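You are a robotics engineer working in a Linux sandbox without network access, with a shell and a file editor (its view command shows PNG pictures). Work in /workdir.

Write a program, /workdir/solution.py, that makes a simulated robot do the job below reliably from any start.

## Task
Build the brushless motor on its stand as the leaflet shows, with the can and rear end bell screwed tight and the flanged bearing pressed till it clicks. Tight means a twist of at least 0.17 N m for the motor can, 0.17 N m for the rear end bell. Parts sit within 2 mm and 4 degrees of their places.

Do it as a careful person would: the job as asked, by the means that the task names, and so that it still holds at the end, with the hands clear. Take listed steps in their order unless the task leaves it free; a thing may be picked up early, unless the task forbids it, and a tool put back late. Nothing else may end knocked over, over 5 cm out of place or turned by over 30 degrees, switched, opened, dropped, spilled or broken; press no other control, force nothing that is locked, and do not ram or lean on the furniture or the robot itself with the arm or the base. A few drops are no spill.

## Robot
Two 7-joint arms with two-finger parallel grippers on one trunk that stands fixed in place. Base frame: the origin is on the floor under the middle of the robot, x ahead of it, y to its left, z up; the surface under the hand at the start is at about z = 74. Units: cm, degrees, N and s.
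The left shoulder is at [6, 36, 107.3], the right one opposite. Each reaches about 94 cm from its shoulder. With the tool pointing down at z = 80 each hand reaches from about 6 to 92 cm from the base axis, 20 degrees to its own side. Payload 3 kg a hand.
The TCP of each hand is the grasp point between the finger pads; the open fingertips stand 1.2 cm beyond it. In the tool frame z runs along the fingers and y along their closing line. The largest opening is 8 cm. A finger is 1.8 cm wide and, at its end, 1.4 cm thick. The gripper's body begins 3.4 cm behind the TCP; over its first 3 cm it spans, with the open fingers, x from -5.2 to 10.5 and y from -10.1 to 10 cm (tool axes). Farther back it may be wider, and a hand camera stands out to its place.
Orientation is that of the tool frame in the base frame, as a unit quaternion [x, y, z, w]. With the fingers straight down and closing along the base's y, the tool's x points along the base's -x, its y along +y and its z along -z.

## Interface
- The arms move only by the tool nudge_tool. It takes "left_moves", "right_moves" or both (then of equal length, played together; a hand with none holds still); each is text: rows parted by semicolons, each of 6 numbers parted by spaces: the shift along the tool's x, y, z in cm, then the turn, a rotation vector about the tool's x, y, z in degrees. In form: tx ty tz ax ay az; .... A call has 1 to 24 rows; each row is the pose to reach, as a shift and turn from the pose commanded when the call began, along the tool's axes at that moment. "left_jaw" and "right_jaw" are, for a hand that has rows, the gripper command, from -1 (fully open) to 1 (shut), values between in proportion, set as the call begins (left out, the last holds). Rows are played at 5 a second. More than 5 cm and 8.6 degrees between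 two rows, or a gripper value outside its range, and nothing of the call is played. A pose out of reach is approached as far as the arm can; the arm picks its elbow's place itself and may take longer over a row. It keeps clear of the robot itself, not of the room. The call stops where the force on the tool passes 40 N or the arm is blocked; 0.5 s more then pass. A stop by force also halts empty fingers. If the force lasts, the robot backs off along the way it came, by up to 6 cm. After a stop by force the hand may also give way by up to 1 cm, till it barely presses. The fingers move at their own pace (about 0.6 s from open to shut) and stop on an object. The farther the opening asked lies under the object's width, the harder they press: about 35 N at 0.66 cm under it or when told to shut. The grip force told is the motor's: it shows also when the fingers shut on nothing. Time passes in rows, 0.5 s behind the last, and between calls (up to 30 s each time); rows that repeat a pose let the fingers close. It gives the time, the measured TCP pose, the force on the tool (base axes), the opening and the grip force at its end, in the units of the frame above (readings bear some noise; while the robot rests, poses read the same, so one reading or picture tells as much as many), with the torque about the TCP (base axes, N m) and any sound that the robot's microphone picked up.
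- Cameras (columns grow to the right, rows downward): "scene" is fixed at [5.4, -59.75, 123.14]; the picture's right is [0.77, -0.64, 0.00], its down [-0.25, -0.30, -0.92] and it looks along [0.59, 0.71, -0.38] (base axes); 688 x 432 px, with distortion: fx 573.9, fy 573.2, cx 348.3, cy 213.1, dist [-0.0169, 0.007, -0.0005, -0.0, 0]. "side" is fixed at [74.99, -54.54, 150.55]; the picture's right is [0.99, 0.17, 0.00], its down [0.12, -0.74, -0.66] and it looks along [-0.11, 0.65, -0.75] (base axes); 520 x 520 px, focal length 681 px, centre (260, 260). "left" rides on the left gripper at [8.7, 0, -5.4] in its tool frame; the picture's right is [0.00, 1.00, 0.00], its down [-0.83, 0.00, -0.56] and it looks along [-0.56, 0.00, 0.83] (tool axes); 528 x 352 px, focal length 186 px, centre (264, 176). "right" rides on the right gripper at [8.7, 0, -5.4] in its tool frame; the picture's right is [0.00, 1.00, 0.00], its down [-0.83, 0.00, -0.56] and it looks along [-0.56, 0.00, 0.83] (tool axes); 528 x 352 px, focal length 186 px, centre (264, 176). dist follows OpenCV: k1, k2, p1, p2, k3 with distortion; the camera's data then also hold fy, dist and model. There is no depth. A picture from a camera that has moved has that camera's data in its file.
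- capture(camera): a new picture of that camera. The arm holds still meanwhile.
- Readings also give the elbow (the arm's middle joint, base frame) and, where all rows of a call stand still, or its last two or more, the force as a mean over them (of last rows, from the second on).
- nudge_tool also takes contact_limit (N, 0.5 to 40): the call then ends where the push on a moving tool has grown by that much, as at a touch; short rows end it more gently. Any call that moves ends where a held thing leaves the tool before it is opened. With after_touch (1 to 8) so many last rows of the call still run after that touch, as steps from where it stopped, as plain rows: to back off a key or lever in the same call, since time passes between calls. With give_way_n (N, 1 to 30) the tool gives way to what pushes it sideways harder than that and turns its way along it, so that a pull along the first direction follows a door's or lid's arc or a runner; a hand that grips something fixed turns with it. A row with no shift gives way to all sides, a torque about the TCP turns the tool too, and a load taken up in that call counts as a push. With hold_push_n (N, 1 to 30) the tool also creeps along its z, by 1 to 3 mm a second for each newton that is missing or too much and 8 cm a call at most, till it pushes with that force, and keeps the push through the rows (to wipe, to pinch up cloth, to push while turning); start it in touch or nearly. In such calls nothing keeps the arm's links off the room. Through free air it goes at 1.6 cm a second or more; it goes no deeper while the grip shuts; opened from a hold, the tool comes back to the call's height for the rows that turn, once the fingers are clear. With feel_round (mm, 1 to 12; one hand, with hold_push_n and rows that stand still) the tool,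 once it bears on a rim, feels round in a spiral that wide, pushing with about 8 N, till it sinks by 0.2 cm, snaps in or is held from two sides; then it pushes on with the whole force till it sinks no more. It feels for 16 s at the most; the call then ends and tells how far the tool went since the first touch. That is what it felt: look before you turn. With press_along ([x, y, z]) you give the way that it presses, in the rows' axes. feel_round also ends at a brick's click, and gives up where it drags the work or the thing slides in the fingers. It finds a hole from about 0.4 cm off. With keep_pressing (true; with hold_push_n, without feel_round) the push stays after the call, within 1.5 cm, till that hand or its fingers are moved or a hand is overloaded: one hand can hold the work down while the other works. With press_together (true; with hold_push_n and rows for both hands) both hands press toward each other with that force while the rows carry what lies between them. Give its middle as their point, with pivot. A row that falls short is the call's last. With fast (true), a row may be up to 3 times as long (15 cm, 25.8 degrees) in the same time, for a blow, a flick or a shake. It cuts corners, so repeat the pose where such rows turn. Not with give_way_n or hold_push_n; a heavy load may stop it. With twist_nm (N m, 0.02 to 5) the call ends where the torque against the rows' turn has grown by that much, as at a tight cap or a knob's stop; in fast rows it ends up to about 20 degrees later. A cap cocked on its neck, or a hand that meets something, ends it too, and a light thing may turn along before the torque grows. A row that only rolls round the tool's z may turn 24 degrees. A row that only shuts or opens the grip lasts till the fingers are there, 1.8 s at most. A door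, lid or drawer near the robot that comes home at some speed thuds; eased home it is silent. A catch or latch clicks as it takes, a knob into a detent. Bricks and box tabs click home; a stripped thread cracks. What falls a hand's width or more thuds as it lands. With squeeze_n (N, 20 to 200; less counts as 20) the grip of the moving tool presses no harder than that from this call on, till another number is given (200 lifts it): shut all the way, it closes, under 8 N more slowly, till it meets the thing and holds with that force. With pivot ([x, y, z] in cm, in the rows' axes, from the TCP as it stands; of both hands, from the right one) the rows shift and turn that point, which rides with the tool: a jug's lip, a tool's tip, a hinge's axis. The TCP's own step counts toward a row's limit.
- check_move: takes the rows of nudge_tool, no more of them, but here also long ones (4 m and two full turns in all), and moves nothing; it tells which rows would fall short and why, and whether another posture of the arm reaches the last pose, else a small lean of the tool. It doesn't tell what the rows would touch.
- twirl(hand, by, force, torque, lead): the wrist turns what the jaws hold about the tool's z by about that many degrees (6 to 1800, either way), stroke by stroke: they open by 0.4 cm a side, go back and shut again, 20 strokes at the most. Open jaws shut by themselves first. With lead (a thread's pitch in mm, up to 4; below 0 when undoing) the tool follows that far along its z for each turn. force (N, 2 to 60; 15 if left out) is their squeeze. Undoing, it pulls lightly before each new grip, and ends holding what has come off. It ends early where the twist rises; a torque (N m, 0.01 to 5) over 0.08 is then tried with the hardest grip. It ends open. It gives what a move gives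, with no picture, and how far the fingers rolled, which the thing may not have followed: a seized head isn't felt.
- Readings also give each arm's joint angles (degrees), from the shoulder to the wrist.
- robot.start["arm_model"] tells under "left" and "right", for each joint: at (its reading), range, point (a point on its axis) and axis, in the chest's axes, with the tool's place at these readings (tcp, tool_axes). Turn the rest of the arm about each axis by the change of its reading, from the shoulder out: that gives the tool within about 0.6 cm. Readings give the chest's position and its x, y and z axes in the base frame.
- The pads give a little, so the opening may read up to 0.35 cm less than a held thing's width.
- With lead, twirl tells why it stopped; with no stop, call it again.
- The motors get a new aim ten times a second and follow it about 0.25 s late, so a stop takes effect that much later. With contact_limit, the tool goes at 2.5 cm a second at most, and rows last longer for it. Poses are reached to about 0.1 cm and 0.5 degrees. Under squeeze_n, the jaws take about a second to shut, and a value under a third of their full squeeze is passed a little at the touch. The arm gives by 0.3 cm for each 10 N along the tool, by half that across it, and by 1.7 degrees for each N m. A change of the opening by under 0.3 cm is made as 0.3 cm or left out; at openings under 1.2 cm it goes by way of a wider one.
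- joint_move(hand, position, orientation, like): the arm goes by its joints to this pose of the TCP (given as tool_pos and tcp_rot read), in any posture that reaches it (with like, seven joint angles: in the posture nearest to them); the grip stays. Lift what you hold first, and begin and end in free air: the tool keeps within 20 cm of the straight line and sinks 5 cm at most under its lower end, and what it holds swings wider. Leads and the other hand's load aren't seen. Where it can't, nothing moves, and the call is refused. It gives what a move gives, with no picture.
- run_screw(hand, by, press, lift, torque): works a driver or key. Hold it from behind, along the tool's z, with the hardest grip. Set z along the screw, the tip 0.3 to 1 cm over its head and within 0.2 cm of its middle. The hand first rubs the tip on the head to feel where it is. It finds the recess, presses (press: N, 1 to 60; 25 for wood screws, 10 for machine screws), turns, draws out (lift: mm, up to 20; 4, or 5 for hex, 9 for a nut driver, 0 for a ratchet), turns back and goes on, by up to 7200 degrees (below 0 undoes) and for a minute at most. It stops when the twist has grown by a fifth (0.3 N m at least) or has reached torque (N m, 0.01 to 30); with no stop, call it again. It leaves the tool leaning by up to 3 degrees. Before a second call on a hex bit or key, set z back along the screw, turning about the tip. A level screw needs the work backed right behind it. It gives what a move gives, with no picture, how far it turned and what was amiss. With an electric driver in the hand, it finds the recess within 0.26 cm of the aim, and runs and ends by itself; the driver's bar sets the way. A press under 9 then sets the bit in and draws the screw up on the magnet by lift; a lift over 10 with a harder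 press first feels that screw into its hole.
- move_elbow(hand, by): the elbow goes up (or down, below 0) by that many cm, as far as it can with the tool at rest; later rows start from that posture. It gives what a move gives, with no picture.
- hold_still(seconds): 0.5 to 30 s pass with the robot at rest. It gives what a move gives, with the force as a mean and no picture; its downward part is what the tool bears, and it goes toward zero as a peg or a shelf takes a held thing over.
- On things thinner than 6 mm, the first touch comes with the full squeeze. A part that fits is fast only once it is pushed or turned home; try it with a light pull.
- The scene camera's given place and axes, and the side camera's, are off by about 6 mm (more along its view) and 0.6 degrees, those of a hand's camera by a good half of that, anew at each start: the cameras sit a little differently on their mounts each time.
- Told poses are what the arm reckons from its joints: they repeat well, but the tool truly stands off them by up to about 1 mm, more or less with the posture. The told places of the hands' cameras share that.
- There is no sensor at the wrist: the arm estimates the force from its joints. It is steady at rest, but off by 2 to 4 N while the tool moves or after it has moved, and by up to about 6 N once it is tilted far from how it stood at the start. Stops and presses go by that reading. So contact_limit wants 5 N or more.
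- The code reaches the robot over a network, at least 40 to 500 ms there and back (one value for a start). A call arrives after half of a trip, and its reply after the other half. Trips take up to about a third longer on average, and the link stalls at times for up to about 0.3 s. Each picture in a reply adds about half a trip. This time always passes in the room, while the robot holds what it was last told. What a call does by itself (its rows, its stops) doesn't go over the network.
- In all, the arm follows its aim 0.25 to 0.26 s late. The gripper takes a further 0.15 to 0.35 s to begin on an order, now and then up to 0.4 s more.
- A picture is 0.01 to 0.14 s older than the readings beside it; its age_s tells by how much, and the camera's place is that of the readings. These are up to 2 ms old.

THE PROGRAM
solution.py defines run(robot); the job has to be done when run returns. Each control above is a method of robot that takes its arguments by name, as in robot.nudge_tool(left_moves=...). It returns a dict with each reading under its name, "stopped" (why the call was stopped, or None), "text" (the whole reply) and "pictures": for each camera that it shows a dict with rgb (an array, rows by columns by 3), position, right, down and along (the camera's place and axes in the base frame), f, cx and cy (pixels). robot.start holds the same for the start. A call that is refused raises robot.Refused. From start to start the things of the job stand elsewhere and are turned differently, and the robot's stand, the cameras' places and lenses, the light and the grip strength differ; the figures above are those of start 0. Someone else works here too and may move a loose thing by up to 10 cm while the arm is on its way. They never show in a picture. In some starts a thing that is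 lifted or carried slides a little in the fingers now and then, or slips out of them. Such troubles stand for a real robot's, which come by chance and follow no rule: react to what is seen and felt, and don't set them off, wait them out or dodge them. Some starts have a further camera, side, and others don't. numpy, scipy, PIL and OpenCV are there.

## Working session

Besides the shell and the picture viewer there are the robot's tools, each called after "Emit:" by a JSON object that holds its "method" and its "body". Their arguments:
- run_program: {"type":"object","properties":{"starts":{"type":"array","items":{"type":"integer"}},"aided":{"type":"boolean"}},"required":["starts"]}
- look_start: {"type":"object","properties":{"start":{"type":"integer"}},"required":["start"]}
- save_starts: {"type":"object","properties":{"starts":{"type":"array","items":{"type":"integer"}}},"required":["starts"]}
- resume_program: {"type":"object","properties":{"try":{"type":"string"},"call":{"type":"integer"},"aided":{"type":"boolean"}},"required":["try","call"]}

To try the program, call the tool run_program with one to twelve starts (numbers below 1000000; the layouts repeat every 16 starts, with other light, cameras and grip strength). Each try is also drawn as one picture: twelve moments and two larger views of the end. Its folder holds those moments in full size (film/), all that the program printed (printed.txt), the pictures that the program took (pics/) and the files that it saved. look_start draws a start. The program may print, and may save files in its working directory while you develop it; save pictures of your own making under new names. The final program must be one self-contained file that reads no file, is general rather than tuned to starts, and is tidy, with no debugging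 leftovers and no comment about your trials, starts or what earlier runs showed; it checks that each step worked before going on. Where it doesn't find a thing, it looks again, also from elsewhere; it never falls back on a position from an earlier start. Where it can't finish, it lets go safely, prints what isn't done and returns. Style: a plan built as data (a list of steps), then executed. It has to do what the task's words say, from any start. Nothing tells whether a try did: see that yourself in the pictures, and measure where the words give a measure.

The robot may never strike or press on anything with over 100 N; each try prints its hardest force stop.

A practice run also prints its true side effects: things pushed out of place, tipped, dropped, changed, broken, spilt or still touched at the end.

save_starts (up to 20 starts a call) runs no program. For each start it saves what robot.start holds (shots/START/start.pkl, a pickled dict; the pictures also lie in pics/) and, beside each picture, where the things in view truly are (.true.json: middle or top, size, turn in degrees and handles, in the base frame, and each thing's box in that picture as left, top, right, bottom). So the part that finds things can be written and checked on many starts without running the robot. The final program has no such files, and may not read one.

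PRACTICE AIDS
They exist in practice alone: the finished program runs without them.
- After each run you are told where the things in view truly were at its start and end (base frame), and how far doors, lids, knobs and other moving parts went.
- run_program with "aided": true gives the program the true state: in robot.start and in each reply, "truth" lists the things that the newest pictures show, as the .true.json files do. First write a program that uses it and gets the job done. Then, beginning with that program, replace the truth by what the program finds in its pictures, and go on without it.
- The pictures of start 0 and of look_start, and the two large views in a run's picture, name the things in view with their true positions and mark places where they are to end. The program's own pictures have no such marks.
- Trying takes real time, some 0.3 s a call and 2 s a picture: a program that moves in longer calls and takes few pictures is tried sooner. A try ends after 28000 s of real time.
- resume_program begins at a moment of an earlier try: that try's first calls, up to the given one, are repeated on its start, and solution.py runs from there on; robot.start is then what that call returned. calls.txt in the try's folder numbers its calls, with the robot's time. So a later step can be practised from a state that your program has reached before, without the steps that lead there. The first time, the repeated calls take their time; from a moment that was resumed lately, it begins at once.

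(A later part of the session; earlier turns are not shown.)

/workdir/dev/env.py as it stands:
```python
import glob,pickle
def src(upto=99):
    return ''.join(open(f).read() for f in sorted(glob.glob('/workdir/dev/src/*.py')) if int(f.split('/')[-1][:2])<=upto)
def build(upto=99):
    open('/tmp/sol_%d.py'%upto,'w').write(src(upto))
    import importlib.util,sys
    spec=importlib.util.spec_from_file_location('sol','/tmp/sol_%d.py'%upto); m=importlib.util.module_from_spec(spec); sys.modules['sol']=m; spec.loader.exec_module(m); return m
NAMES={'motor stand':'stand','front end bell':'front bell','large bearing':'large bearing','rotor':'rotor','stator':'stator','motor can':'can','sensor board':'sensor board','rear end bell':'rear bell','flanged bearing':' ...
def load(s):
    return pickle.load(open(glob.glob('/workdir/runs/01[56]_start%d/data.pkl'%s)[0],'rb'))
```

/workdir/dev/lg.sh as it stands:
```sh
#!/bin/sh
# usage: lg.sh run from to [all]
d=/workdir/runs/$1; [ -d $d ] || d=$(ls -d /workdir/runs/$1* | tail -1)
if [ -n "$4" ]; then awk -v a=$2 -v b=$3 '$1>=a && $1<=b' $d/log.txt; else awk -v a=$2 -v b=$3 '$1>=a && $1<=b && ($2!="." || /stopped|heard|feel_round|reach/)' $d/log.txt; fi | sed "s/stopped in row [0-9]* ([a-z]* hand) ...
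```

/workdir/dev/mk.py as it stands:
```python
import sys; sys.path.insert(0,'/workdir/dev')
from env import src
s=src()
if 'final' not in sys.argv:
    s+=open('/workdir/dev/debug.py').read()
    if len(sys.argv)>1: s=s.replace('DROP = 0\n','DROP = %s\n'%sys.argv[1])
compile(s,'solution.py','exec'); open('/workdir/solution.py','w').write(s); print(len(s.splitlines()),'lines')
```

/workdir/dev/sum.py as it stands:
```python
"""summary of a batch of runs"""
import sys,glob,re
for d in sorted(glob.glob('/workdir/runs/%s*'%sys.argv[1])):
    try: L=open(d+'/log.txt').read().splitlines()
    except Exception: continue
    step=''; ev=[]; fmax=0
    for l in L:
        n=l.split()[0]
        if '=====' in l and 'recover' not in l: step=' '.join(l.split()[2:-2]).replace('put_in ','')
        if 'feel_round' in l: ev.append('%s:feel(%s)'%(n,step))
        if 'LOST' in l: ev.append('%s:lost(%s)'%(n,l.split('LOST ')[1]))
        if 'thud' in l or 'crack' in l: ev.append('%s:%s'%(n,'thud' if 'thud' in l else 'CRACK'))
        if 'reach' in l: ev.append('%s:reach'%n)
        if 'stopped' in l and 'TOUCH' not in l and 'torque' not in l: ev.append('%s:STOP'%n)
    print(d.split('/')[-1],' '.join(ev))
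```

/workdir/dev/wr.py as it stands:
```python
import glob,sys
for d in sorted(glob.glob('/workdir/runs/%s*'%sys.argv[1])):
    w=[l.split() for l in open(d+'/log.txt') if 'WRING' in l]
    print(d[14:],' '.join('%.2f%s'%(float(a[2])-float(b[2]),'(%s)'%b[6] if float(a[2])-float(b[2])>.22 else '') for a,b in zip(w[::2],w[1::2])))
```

Emit:
{"method": "run_program", "body": {"starts": [60,48,74,75,76,77,78,79,80,81,82,83]}}

```text
start 60: the program ran to its end; ended at 744 s after 386 calls; force stops 0; side effects: none; picture: runs/052_start60/film.png
truly, at the start (base frame, cm): motor stand middle [78.9, 11.6, 76.7], turned 4.0 degrees; front end bell middle [57.6, 10.4, 75.6], turned -142.0 degrees; large bearing middle [74.9, 21.9, 75.7], turned -95.0 degrees; rotor middle [64.8, 15.2, 79.8], turned -95.0 degrees; stator middle [58.6, 22.0, 77.2], turned -121.0 degrees; sensor board middle [72.1, -12.0, 75.9], turned -95.0 degrees; motor can middle [61.3, 2.6, 77.3], turned 71.0 degrees; rear end bell middle [55.9, -5.4, 75.7], turned -78.0 degrees; flanged bearing middle [62.6, -11.2, 75.7], turned -95.0 degrees; blue parts board middle [66.0, 5.6, 75.6], turned -95.0 degrees; motor leaflet middle [96.3, 2.9, 87.3], turned -87.0 degrees
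truly, at the end (base frame, cm): motor stand middle [78.9, 11.4, 76.7], turned 0.0 degrees; front end bell middle [78.9, 11.4, 78.8], turned 178.0 degrees; large bearing middle [78.9, 11.5, 79.5], turned -97.0 degrees; rotor middle [78.9, 11.5, 81.6], turned -102.0 degrees; stator middle [78.9, 11.5, 82.0], turned -126.0 degrees; sensor board middle [79.0, 11.5, 85.5], turned -92.0 degrees; motor can middle [78.9, 11.4, 82.1], turned 136.0 degrees; rear end bell middle [78.9, 11.4, 85.5], turned -84.0 degrees; flanged bearing middle [78.9, 11.4, 86.5], turned -95.0 degrees
[386] The motor is built.

start 48: the program ran to its end; ended at 832 s after 425 calls; force stops 0; side effects: none; picture: runs/052_start48/film.png
truly, at the start (base frame, cm): motor stand middle [48.2, -5.6, 76.7], turned 50.0 degrees; front end bell middle [60.2, 5.3, 75.6], turned 7.0 degrees; large bearing middle [66.7, 21.6, 75.7], turned -88.0 degrees; rotor middle [57.5, 13.8, 79.8], turned -88.0 degrees; stator middle [67.4, 3.9, 77.2], turned -51.0 degrees; sensor board middle [67.7, -12.4, 75.9], turned -88.0 degrees; motor can middle [78.6, -16.0, 76.5], turned 14.0 degrees; rear end bell middle [74.8, 16.0, 75.4], turned 122.0 degrees; flanged bearing middle [58.2, -12.6, 75.7], turned -88.0 degrees; blue parts board middle [59.7, 4.4, 75.6], turned -88.0 degrees; motor leaflet middle [91.6, -6.0, 87.3], turned -94.0 degrees
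truly, at the end (base frame, cm): motor stand middle [48.2, -5.7, 76.7], turned 47.0 degrees; front end bell middle [48.1, -5.7, 78.8], turned 45.0 degrees; large bearing middle [48.1, -5.7, 79.5], turned -90.0 degrees; rotor middle [48.1, -5.7, 81.6], turned -93.0 degrees; stator middle [48.1, -5.7, 82.0], turned -58.0 degrees; sensor board middle [48.1, -5.7, 85.5], turned -89.0 degrees; motor can middle [48.1, -5.7, 82.1], turned 139.0 degrees; rear end bell middle [48.1, -5.7, 85.5], turned 126.0 degrees; flanged bearing middle [48.1, -5.7, 86.5], turned -89.0 degrees
[425] The motor is built.

start 74: the program ran to its end; ended at 973 s after 512 calls; force stops 0; side effects: none; picture: runs/052_start74/film.png
truly, at the start (base frame, cm): motor stand middle [73.2, 5.1, 76.7], turned -30.0 degrees; front end bell middle [57.6, 29.6, 75.6], turned 176.0 degrees; large bearing middle [75.4, 30.3, 75.7], turned -97.0 degrees; rotor middle [65.1, 24.0, 79.8], turned -97.0 degrees; stator middle [68.9, 39.9, 76.0], turned -1.0 degrees; sensor board middle [71.3, -3.4, 75.9], turned -97.0 degrees; motor can middle [80.5, 23.2, 77.3], turned -175.0 degrees; rear end bell middle [60.9, 8.7, 75.7], turned -79.0 degrees; flanged bearing middle [61.9, -2.3, 75.7], turned -97.0 degrees; blue parts board middle [65.9, 14.4, 75.6], turned -97.0 degrees
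truly, at the end (base frame, cm): motor stand middle [73.1, 5.0, 76.7], turned -33.0 degrees; front end bell middle [73.2, 4.9, 78.8], turned 145.0 degrees; large bearing middle [73.1, 4.9, 79.5], turned -102.0 degrees; rotor middle [73.2, 4.9, 81.6], turned -99.0 degrees; stator middle [73.1, 4.9, 82.0], turned -46.0 degrees; sensor board middle [73.1, 4.9, 85.5], turned -93.0 degrees; motor can middle [73.2, 4.9, 82.1], turned 66.0 degrees; rear end bell middle [73.2, 4.9, 85.5], turned -86.0 degrees; flanged bearing middle [73.2, 4.9, 86.5], turned -99.0 degrees
[512] The motor is built.

start 75: the program ran to its end; ended at 930 s after 485 calls; force stops 0; side effects: none; picture: runs/052_start75/film.png
truly, at the start (base frame, cm): motor stand middle [67.2, -3.3, 76.7], turned -2.0 degrees; front end bell middle [57.5, 16.2, 75.5], turned 90.0 degrees; large bearing middle [72.1, 12.2, 75.7], turned -89.0 degrees; rotor middle [62.8, 4.5, 79.8], turned -89.0 degrees; stator middle [54.5, 2.1, 77.2], turned 49.0 degrees; sensor board middle [72.9, -21.8, 75.9], turned -89.0 degrees; motor can middle [68.7, -14.2, 77.3], turned 107.0 degrees; rear end bell middle [57.8, -9.5, 75.7], turned 103.0 degrees; flanged bearing middle [63.4, -22.0, 75.7], turned -89.0 degrees; blue parts board middle [65.0, -5.0, 75.6], turned -89.0 degrees
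truly, at the end (base frame, cm): motor stand middle [67.2, -3.4, 76.7], turned -4.0 degrees; front end bell middle [67.3, -3.4, 78.8], turned 173.0 degrees; large bearing middle [67.2, -3.4, 79.5], turned -91.0 degrees; rotor middle [67.2, -3.4, 81.6], turned -97.0 degrees; stator middle [67.2, -3.3, 82.0], turned 47.0 degrees; sensor board middle [67.2, -3.4, 85.5], turned -86.0 degrees; motor can middle [67.3, -3.4, 82.1], turned 60.0 degrees; rear end bell middle [67.3, -3.4, 85.5], turned 108.0 degrees; flanged bearing middle [67.3, -3.4, 86.5], turned -92.0 degrees
[485] The motor is built.

start 76: the program ran to its end; ended at 760 s after 458 calls; force stops 0; side effects: none; picture: runs/052_start76/film.png
truly, at the start (base frame, cm): motor stand middle [78.9, 11.6, 76.7], turned 4.0 degrees; front end bell middle [57.6, 10.4, 75.6], turned -142.0 degrees; large bearing middle [74.9, 21.9, 75.7], turned -95.0 degrees; rotor middle [64.8, 15.2, 79.8], turned -95.0 degrees; stator middle [58.6, 22.0, 77.2], turned -121.0 degrees; sensor board middle [72.1, -12.0, 75.9], turned -95.0 degrees; motor can middle [61.3, 2.6, 77.3], turned 71.0 degrees; rear end bell middle [55.9, -5.4, 75.7], turned -78.0 degrees; flanged bearing middle [62.6, -11.2, 75.7], turned -95.0 degrees; blue parts board middle [66.0, 5.6, 75.6], turned -95.0 degrees; motor leaflet middle [96.3, 2.9, 87.3], turned -87.0 degrees
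truly, at the end (base frame, cm): motor stand middle [78.9, 11.4, 76.7], turned 1.0 degrees; front end bell middle [78.9, 11.4, 78.8], turned 179.0 degrees; large bearing middle [78.8, 11.4, 79.5], turned -102.0 degrees; rotor middle [78.8, 11.4, 81.6], turned -110.0 degrees; stator middle [78.9, 11.4, 82.0], turned -130.0 degrees; sensor board middle [78.9, 11.4, 85.5], turned -92.0 degrees; motor can middle [78.9, 11.4, 82.1], turned 149.0 degrees; rear end bell middle [78.9, 11.4, 85.5], turned -79.0 degrees; flanged bearing middle [78.9, 11.4, 86.5], turned -97.0 degrees
[458] The motor is built.

start 77: the program ran to its end; ended at 728 s after 415 calls; force stops 0; side effects: none; picture: runs/052_start77/film.png
truly, at the start (base frame, cm): motor stand middle [58.3, 31.4, 76.7], turned -139.0 degrees; front end bell middle [54.1, 18.0, 75.6], turned -61.0 degrees; large bearing middle [70.0, 32.7, 75.7], turned -80.0 degrees; rotor middle [62.0, 23.6, 79.8], turned -80.0 degrees; stator middle [72.4, 25.0, 77.2], turned -11.0 degrees; sensor board middle [76.1, -0.8, 75.9], turned -80.0 degrees; motor can middle [80.6, 10.2, 77.3], turned 60.0 degrees; rear end bell middle [58.3, 1.9, 75.7], turned 97.0 degrees; flanged bearing middle [66.7, -2.5, 75.7], turned -80.0 degrees; blue parts board middle [65.7, 14.6, 75.6], turned -80.0 degrees
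truly, at the end (base frame, cm): motor stand middle [58.3, 31.2, 76.7], turned -147.0 degrees; front end bell middle [58.3, 31.2, 78.8], turned -149.0 degrees; large bearing middle [58.3, 31.2, 79.5], turned -90.0 degrees; rotor middle [58.3, 31.1, 81.6], turned -89.0 degrees; stator middle [58.3, 31.1, 82.0], turned -25.0 degrees; sensor board middle [58.3, 31.1, 85.5], turned -97.0 degrees; motor can middle [58.3, 31.2, 82.1], turned -118.0 degrees; rear end bell middle [58.3, 31.2, 85.5], turned 94.0 degrees; flanged bearing middle [58.3, 31.2, 86.5], turned -79.0 degrees
[415] The motor is built.

start 78: the program ran to its end; ended at 874 s after 527 calls; force stops 1, the hardest at 40 N; side effects: none; picture: runs/052_start78/film.png
truly, at the start (base frame, cm): motor stand middle [52.8, 16.0, 76.7], turned -173.0 degrees; front end bell middle [53.1, -5.3, 75.6], turned -102.0 degrees; large bearing middle [70.1, 16.1, 75.7], turned -89.0 degrees; rotor middle [60.8, 8.4, 79.8], turned -89.0 degrees; stator middle [75.0, 8.5, 77.2], turned 90.0 degrees; sensor board middle [70.9, -17.9, 75.9], turned -89.0 degrees; motor can middle [52.8, 3.4, 77.3], turned 136.0 degrees; rear end bell middle [78.7, -14.1, 75.4], turned -39.0 degrees; flanged bearing middle [61.4, -18.1, 75.7], turned -89.0 degrees; blue parts board middle [63.0, -1.1, 75.6], turned -89.0 degrees
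truly, at the end (base frame, cm): motor stand middle [52.9, 16.0, 76.7], turned -175.0 degrees; front end bell middle [52.9, 16.0, 78.8], turned -177.0 degrees; large bearing middle [53.0, 16.0, 79.5], turned -94.0 degrees; rotor middle [53.0, 16.0, 81.6], turned -92.0 degrees; stator middle [53.0, 15.9, 82.0], turned 80.0 degrees; sensor board middle [52.9, 15.9, 85.5], turned -90.0 degrees; motor can middle [52.9, 16.0, 82.1], turned 67.0 degrees; rear end bell middle [52.9, 16.0, 85.5], turned -47.0 degrees; flanged bearing middle [52.9, 16.0, 86.5], turned -84.0 degrees
[527] The motor is built.

start 79: the program ran to its end; ended at 814 s after 540 calls; force stops 0; side effects: none; picture: runs/052_start79/film.png
truly, at the start (base frame, cm): motor stand middle [59.4, -1.7, 76.7], turned 54.0 degrees; front end bell middle [75.5, 11.2, 75.6], turned -73.0 degrees; large bearing middle [69.9, 14.4, 75.7], turned -91.0 degrees; rotor middle [60.3, 7.0, 79.8], turned -91.0 degrees; stator middle [60.4, 14.5, 77.2], turned -91.0 degrees; sensor board middle [69.5, -19.6, 75.9], turned -91.0 degrees; motor can middle [71.1, 0.1, 77.3], turned 140.0 degrees; rear end bell middle [52.4, 13.5, 75.7], turned 9.0 degrees; flanged bearing middle [60.0, -19.5, 75.7], turned -91.0 degrees; blue parts board middle [62.2, -2.6, 75.6], turned -91.0 degrees
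truly, at the end (base frame, cm): motor stand middle [59.4, -1.7, 76.7], turned 53.0 degrees; front end bell middle [59.4, -1.7, 78.8], turned -130.0 degrees; large bearing middle [59.4, -1.7, 79.5], turned -94.0 degrees; rotor middle [59.4, -1.7, 81.6], turned -88.0 degrees; stator middle [59.4, -1.8, 82.0], turned -92.0 degrees; sensor board middle [59.4, -1.7, 85.5], turned -87.0 degrees; motor can middle [59.4, -1.7, 82.1], turned 107.0 degrees; rear end bell middle [59.4, -1.7, 85.5], turned 9.0 degrees; flanged bearing middle [59.4, -1.7, 86.5], turned -90.0 degrees
[540] The motor is built.

start 80: the program ran to its end; ended at 1094 s after 644 calls; force stops 0; side effects: none; picture: runs/052_start80/film.png
truly, at the start (base frame, cm): motor stand middle [48.2, -5.6, 76.7], turned 50.0 degrees; front end bell middle [60.2, 5.3, 75.6], turned 7.0 degrees; large bearing middle [66.7, 21.6, 75.7], turned -88.0 degrees; rotor middle [57.5, 13.8, 79.8], turned -88.0 degrees; stator middle [67.4, 3.9, 77.2], turned -51.0 degrees; sensor board middle [67.7, -12.4, 75.9], turned -88.0 degrees; motor can middle [78.6, -16.0, 76.5], turned 14.0 degrees; rear end bell middle [74.8, 16.0, 75.4], turned 122.0 degrees; flanged bearing middle [58.2, -12.6, 75.7], turned -88.0 degrees; blue parts board middle [59.7, 4.4, 75.6], turned -88.0 degrees
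truly, at the end (base frame, cm): motor stand middle [48.2, -5.6, 76.7], turned 48.0 degrees; front end bell middle [48.3, -5.6, 78.8], turned 45.0 degrees; large bearing middle [48.3, -5.6, 79.5], turned -95.0 degrees; rotor middle [48.3, -5.6, 81.6], turned -91.0 degrees; stator middle [48.2, -5.6, 82.0], turned -56.0 degrees; sensor board middle [48.3, -5.6, 85.5], turned -89.0 degrees; motor can middle [48.3, -5.6, 82.1], turned 141.0 degrees; rear end bell middle [48.3, -5.6, 85.5], turned -26.0 degrees; flanged bearing middle [48.3, -5.6, 86.5], turned -87.0 degrees
[364] Trouble: the rear bell slipped out of the fingers
[644] The motor is built.

start 81: the program ran to its end; ended at 1098 s after 609 calls; force stops 0; side effects: none; picture: runs/052_start81/film.png
truly, at the start (base frame, cm): motor stand middle [58.1, 0.6, 76.7], turned 95.0 degrees; front end bell middle [48.9, 14.2, 75.6], turned 177.0 degrees; large bearing middle [54.9, 10.7, 75.7], turned -89.0 degrees; rotor middle [45.5, 3.1, 79.8], turned -89.0 degrees; stator middle [39.0, -12.7, 77.2], turned 52.0 degrees; sensor board middle [55.5, -23.3, 75.9], turned -89.0 degrees; motor can middle [60.3, -15.4, 77.3], turned -1.0 degrees; rear end bell middle [38.7, -21.3, 75.7], turned -127.0 degrees; flanged bearing middle [46.0, -23.4, 75.7], turned -89.0 degrees; motor leaflet middle [79.5, -11.4, 87.3], turned -91.0 degrees; blue parts board middle [47.7, -6.4, 75.6], turned -89.0 degrees
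truly, at the end (base frame, cm): motor stand middle [58.0, 0.6, 76.7], turned 93.0 degrees; front end bell middle [58.0, 0.6, 78.8], turned 91.0 degrees; large bearing middle [58.0, 0.6, 79.5], turned -93.0 degrees; rotor middle [58.0, 0.5, 81.6], turned -91.0 degrees; stator middle [58.0, 0.5, 82.0], turned 44.0 degrees; sensor board middle [58.0, 0.5, 85.5], turned -89.0 degrees; motor can middle [58.0, 0.6, 82.1], turned 108.0 degrees; rear end bell middle [58.0, 0.6, 85.5], turned -128.0 degrees; flanged bearing middle [58.0, 0.6, 86.5], turned -89.0 degrees
[36] Trouble: the front bell slipped out of the fingers
[119] Trouble: the stator slipped out of the fingers
[609] The motor is built.

start 82: the program ran to its end; ended at 974 s after 572 calls; force stops 0; side effects: none; picture: runs/052_start82/film.png
truly, at the start (base frame, cm): motor stand middle [64.1, 1.4, 76.7], turned 53.0 degrees; front end bell middle [81.5, 17.3, 75.5], turned -19.0 degrees; large bearing middle [74.6, 25.6, 75.7], turned -91.0 degrees; rotor middle [65.0, 18.2, 79.8], turned -91.0 degrees; stator middle [61.9, 28.2, 77.2], turned 15.0 degrees; sensor board middle [74.2, -8.4, 75.9], turned -91.0 degrees; motor can middle [88.0, -3.5, 76.5], turned 132.0 degrees; rear end bell middle [56.7, 13.7, 75.7], turned -177.0 degrees; flanged bearing middle [64.7, -8.3, 75.7], turned -91.0 degrees; blue parts board middle [66.9, 8.7, 75.6], turned -91.0 degrees
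truly, at the end (base frame, cm): motor stand middle [64.2, 1.4, 76.7], turned 52.0 degrees; front end bell middle [64.2, 1.4, 78.8], turned -131.0 degrees; large bearing middle [64.2, 1.4, 79.5], turned -96.0 degrees; rotor middle [64.2, 1.4, 81.6], turned -93.0 degrees; stator middle [64.2, 1.4, 82.0], turned 10.0 degrees; sensor board middle [64.2, 1.5, 85.5], turned -91.0 degrees; motor can middle [64.2, 1.4, 82.1], turned 117.0 degrees; rear end bell middle [64.2, 1.4, 85.5], turned -179.0 degrees; flanged bearing middle [64.2, 1.4, 86.5], turned -91.0 degrees
[572] The motor is built.

start 83: the program ran to its end; ended at 751 s after 413 calls; force stops 0; side effects: none; picture: runs/052_start83/film.png
truly, at the start (base frame, cm): motor stand middle [59.5, -8.0, 76.7], turned 56.0 degrees; front end bell middle [59.0, 2.5, 75.6], turned 9.0 degrees; large bearing middle [77.6, 27.1, 75.7], turned -89.0 degrees; rotor middle [68.2, 19.5, 79.8], turned -89.0 degrees; stator middle [65.8, 30.3, 77.2], turned 140.0 degrees; sensor board middle [78.0, -6.9, 75.9], turned -89.0 degrees; motor can middle [60.9, 13.5, 77.3], turned 135.0 degrees; rear end bell middle [85.2, -9.2, 75.4], turned 0.0 degrees; flanged bearing middle [68.5, -7.0, 75.7], turned -89.0 degrees; blue parts board middle [70.3, 10.0, 75.6], turned -89.0 degrees
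truly, at the end (base frame, cm): motor stand middle [59.6, -8.0, 76.7], turned 53.0 degrees; front end bell middle [59.6, -8.0, 78.8], turned 51.0 degrees; large bearing middle [59.6, -8.0, 79.5], turned -89.0 degrees; rotor middle [59.6, -8.0, 81.6], turned -89.0 degrees; stator middle [59.6, -8.0, 82.0], turned 136.0 degrees; sensor board middle [59.6, -8.0, 85.5], turned -86.0 degrees; motor can middle [59.6, -8.0, 82.1], turned -118.0 degrees; rear end bell middle [59.6, -8.0, 85.5], turned -46.0 degrees; flanged bearing middle [59.6, -8.0, 86.5], turned -88.0 degrees
[413] The motor is built.
```

```bash
cd /workdir/dev && python wr.py 052; python sum.py 052; grep -n "stopped in" ../runs/052_start78/log.txt | grep -v "TOUCH\|torque grew" | cut -c1-330; tail -22 ../runs/052_start78/log.txt | cut -c1-125
```

```text
052_start48 0.37(0.00) 0.32(0.00) 0.33(0.00)
052_start60 0.34(0.00) 0.51(0.00)
052_start74 0.31(0.00) 0.35(0.00) 0.04 0.25(0.00) 0.33(0.00)
052_start75 0.39(0.00) 0.02 -0.10 0.29(0.00) 0.37(0.00)
052_start76 0.01 0.31(0.00) 0.27(0.00) 0.33(0.00)
052_start77 0.42(0.00) 0.22 0.36(0.00)
052_start78 -0.01 -0.07 0.23(0.00) 0.37(0.00) 0.24(0.00) 0.24(0.00)
052_start79 -0.01 0.27(0.00) 0.30(0.00) 0.11 0.00 0.39(0.00)
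052_start80 0.01 0.15 0.36(0.00) 0.00 -0.03 0.28(0.00) 0.25(0.00)
052_start81 0.04 0.22 0.25(0.00) -0.04 0.02 0.10 0.36(0.00)
052_start82 -0.04 -0.04 0.35(0.00) 0.09 -0.03 0.09 0.32(0.00)
052_start83 0.31(0.00) 0.32(0.00) 0.36(0.00)
052_start48 
052_start60 
052_start74 
052_start75 50:feel(front bell) 50:STOP
052_start76 
052_start77 51:feel(front bell) 51:STOP
052_start78 74:STOP
052_start79 
052_start80 25:lost(stator) 364:STOP 364:lost(rear bell)
052_start81 36:STOP 36:lost(front bell) 119:STOP 119:lost(stator)
052_start82 
052_start83 
91:74   . l rows 1 {'left_jaw': 0.0} [52.73, 16.04, 80.81] f [1.0, 0.8, 0.4] mz 0.06 w 3.39 t 157.6 J [11, 22, 11, 135, -10, 24, 18] stops so far: 1, the hardest at 40 N | stopped in row 1 (left hand): the force on the tool passed its limit at 40 N (the readings are from after the stop); the commanded pose is now the measured on
510   . r rows 5 {} [53.0, 15.83, 93.71] f [0.3, -0.1, -1.4] mz 0.09 w 3.72 t 847.6 J [36, 35, 14, 90, -8, 56, -55] stops so 
511 motor True rear bell est [52.91 15.94 85.52] tilt 0.0 ['0.56/95', '0.34/14', '0.00/0', '0.13/8', '0.00/0', '0.92/29', '0.
511 SEATED True flanged bearing est [52.91 15.94 86.57] tilt 0.0 ['0.78/192'] None
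511 ===== press flanged bearing cpu 96
512   . r rows 7 {'right_jaw': -1.0} [52.9, 16.04, 90.17] f [0.5, 0.8, -0.1] mz 0.08 w 7.96 t 850.7 J [39, 38, 11, 90, -8, 53
513 motor True flanged bearing est [52.9  15.92 86.63] tilt 0.0 ['0.66/96', '0.47/16', '0.00/0', '0.00/0', '0.00/0', '0.91/42
514   . r rows 1 {'squeeze_n': 20, 'right_jaw': 1} [52.9, 16.03, 90.18] f [0.4, 0.8, -0.1] mz 0.08 w 0.0 t 855.3 J [39, 38, 1
515   . r rows 3 {} [52.87, 15.97, 88.83] f [0.2, -0.9, 0.9] mz 0.09 w 0.0 t 856.6 J [39, 39, 11, 90, -8, 52, -40] stops so f
516   . r rows 5 {'contact_limit': 6} [52.93, 15.98, 88.2] f [0.5, -0.3, 0.7] mz 0.07 w 0.0 t 858.5 J [39, 39, 11, 90, -8, 51
517   . r rows 1 {} [52.94, 15.98, 88.19] f [-0.1, -1.2, 3.5] mz 0.07 w 0.0 t 859.3 J [39, 39, 11, 90, -8, 51, -40] stops so 
518   . r rows 1 {} [52.96, 16.01, 88.19] f [-0.3, -1.5, 5.2] mz 0.1 w 0.0 t 860.2 J [39, 40, 11, 90, -8, 51, -40] stops so f
519   . r rows 1 {} [52.96, 16.0, 88.19] f [0.4, -0.7, 6.6] mz 0.1 w 0.0 t 861.1 J [39, 39, 11, 90, -8, 51, -40] stops so far
520   . r rows 1 {} [52.97, 16.01, 88.18] f [-0.3, -1.5, 10.0] mz 0.09 w 0.0 t 862.0 J [39, 39, 11, 90, -8, 51, -40] stops so
521   . r rows 1 {} [52.98, 16.03, 88.17] f [-1.0, -2.6, 12.6] mz 0.1 w 0.0 t 862.9 J [39, 40, 11, 90, -8, 51, -40] stops so 
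522   . r rows 1 {} [53.01, 16.06, 88.15] f [-1.9, -3.5, 15.2] mz 0.09 w 0.0 t 863.8 J [39, 40, 11, 90, -8, 51, -40] stops so
523   . r rows 1 {} [53.02, 16.08, 88.14] f [-2.2, -4.2, 18.0] mz 0.07 w 0.0 t 864.6 J [39, 40, 11, 90, -9, 51, -40] stops so
524   . r rows 1 {} [52.99, 16.05, 88.07] f [-3.9, -4.7, 19.9] mz 0.11 w 0.0 t 865.5 J [39, 40, 11, 90, -9, 51, -40] heard: s
525   . r rows 4 {} [52.92, 15.93, 92.96] f [-1.2, -0.2, -0.4] mz 0.08 w 0.0 t 867.0 J [38, 35, 12, 90, -8, 56, -41] stops so
526   . r rows 2 {} [52.97, 16.01, 94.11] f [-0.4, -0.5, -0.8] mz 0.02 w 0.0 t 868.1 J [38, 35, 12, 89, -8, 57, -41] stops so
526 ===== park cpu 97
527   . r rows 23 {'right_jaw': -1.0} [40.03, -39.97, 103.94] f [-0.6, 0.3, -0.2] mz 0.06 w 7.96 t 873.4 J [4, -36, -10, 157,
527 PRINT The motor is built.
```

```bash
cd /workdir/dev && W=200 sh lg.sh 052_start78 62 78 all; grep -h "LEFT large" ../runs/05[12]_*/log.txt | awk '{printf "%s ", $5}'; echo; grep -h -A1 "LEFT large" ../runs/05[12]_*/log.txt ../runs/047_*/log.txt | grep "rows 1 " | awk '{for(i=1;i<=NF;i++) if($i=="f") printf "%s%s%s w%s | ", $(i+1),$(i+2),$(i+3),$(i+7)}' | fold -w 200
```

```text
62 sight True large bearing est [70.23 16.11 75.74] tilt 0.0 [0.79/338]
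63 . l rows 2 {} [70.12, 16.12, 76.99] f [-0.2, -1.0, 1.0] mz -0.03 w 4.03  
64 . l rows 2 {} [70.17, 16.04, 76.86] f [-0.2, -1.1, 1.7] mz -0.13 w 4.03  
65 . l rows 2 {} [70.12, 16.04, 77.0] f [-0.3, -1.3, 1.5] mz -0.18 w 4.03  
66 . l rows 1 {squeeze_n: 20, left_jaw: 1} [70.12, 16.04, 76.98] f [-0.4, -1.3, 1.5] mz -0.19 w 2.09  
67 . l rows 4 {} [70.15, 16.13, 79.55] f [-0.3, -1.0, 1.2] mz -0.28 w 2.09  
68 . l rows 10 {} [52.78, 16.01, 85.25] f [0.7, -0.9, -0.3] mz 0.0 w 2.09  
69 motor True front bell est [52.8 16.02 78.89] tilt 0.0 [0.24/113, 0.81/262]
69 load large bearing est [52.88 16.02 84.08] tilt 0.8 hold [-0.01 -0.01 1.18] [0.80/311]
70 . l rows 7 {cl: 6} [52.75, 15.96, 82.19] f [0.6, -0.7, -0.5] mz 0.18 w 2.09  
71 motor True front bell est [52.79 16.03 78.88] tilt 0.0 [0.31/91, 0.83/187]
71 load large bearing est [52.85 15.96 81.01] tilt 0.9 hold [-0.01 -0.01 1.2 ] [0.87/310]
72 . l rows 2 {cl: 6} [52.68, 16.01, 81.51] f [1.0, -0.7, 0.3] mz 0.18 w 2.09  
73 . l rows 5 {cl: 6} [52.79, 16.01, 80.81] f [1.3, 0.0, 1.3] mz 0.13 w 2.09  TOUCH; 
73 LEFT large bearing -0.01
74 . l rows 1 {left_jaw: 0.0} [52.73, 16.04, 80.81] f [1.0, 0.8, 0.4] mz 0.06 w 3.39  stops so far: 1, the hardest at 40 N | the force on the tool passed its limit at 40 N (the readings are from after
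75 . l rows 5 {} [52.73, 16.04, 86.85] f [0.9, -1.0, -0.3] mz -0.08 w 3.15  stops so far: 1, the hardest at 40 N
76 motor True front bell est [52.82 16.04 78.9 ] tilt 0.0 [0.48/114, 0.82/271]
76 SEATED True large bearing est [52.82 16.04 79.65] tilt 0.0 [0.85/264] None
76 ===== put_in rotor cpu 39
76 PICK rotor left pitch 0 lean 0 to [52.82 16.04 82.2 ] True
77 . l rows 7 {left_jaw: -0.01} [60.77, 8.37, 87.96] f [1.1, 1.1, -0.2] mz 0.02 w 4.05  stops so far: 1, the hardest at 40 N
78 sight True rotor est [60.89 8.41 79.8 ] tilt 0.0 [0.88/124]
0.00 -0.04 0.05 0.11 0.04 -0.01 0.07 0.03 -0.06 0.14 0.25 0.17 0.07 -0.03 0.01 0.11 0.01 0.12 -0.01 0.05 0.02 0.08 0.16 0.04 
[0.6,-1.0,3.7] w3.97 | [0.8,-0.4,1.4] w3.98 | [-0.4,-0.9,0.0] w3.98 | [0.4,0.2,0.9] w3.99 | [-1.7,-0.6,1.3] w3.98 | [1.9,-0.9,0.1] w3.99 | [-0.4,-0.3,1.4] w3.96 | [-0.3,0.5,-1.0] w3.97 | [1.0,0.4,1.5]
 w4.0 | [-2.0,-0.5,3.1] w4.0 | [-1.5,-1.5,0.1] w4.03 | [-0.8,-1.0,-2.2] w3.99 | [0.7,0.0,2.0] w3.98 | [-0.1,-0.3,0.2] w3.96 | [0.6,-0.5,1.8] w3.98 | [-0.2,2.2,-0.9] w4.0 | [-0.7,-1.0,-0.9] w3.98 | [-0
.4,0.2,0.4] w3.97 | [1.0,0.8,0.4] w3.39 | [0.5,0.1,1.7] w4.0 | [0.4,0.9,0.8] w3.98 | [0.8,-0.3,0.7] w3.98 | [-0.1,-2.4,2.2] w3.96 | [0.5,1.5,1.0] w3.98 | [-1.5,0.0,1.0] w3.96 | [-1.3,-0.4,1.4] w3.97 |
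 [-1.4,2.9,0.6] w3.97 | [1.6,0.3,-0.5] w3.97 | [0.6,-0.9,0.9] w3.98 | [-0.8,-1.2,-0.6] w3.98 | [0.4,-0.7,1.2] w4.0 | [-1.0,-0.1,2.3] w4.0 | [-0.8,-1.0,0.6] w3.98 | [1.0,-0.6,0.6] w3.99 | [-0.6,-1.4,0.
9] w4.0 | [-0.5,1.2,0.5] w3.98 | 
```

```bash
cd /workdir/dev && python mk.py final && cp ../solution.py /tmp/solution_final_053.py && rm -rf /tmp/src_053 && cp -r src /tmp/src_053 && sed -n '/    def screw(self/,/    def press/p' ../solution.py
```

```text
2032 lines
    def screw(self, name):
        """Screw a part down stroke by stroke and, once it gets stiff, wring it till the fingers slip,
        which they do before the stand turns along.  The torque reading is rough, so it is compared
        with that of the same turn with open fingers, and taken once more if it leaves a doubt."""
        self.locate("stand")
        arm, body, part = self.worker(), self.scene.things[name], PARTS[name]
        grasp = inverse(body.pose) @ stroke_start(arm, body.centre + part.grip * UP)

        def stroke(turning, gripping=True):
            if gripping:
                arm.shut(SCREWING_GRIP)
                if abs(arm.width - part.width) > 0.4:
                    raise Trouble(f"the fingers did not close on the {name}")
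            start, felt = arm.joints.yaw(arm.pose), turning()
            if gripping:
                self.scene.sink(name, LEAD * (start - arm.joints.yaw(arm.pose)) / 360)
                arm.open(part.opening)
            arm.move(body.pose @ grasp)
            self.sight(arm, name)
            arm.settle(body.pose @ grasp)
            return felt

        def torque():
            return stroke(arm.wring) - stroke(arm.wring, False)

        def tight():
            felt = torque()
            return felt > PLAINLY_TIGHT or (felt > TIGHT and torque() > TIGHT)

        self.approach(arm, name, grasp, part.opening)
        if not any(stroke(arm.twist) and tight() for _ in range(12)):
            raise Trouble(f"the {name} does not come tight")
        if self.scene.short_of_home(name) > 0.5 * part.run:
            raise Trouble(f"the {name} jams before it is home")
        self.scene.sink(name)
        arm.move(drawn_back(arm.pose, HOVER))

    def press(self, name):
```

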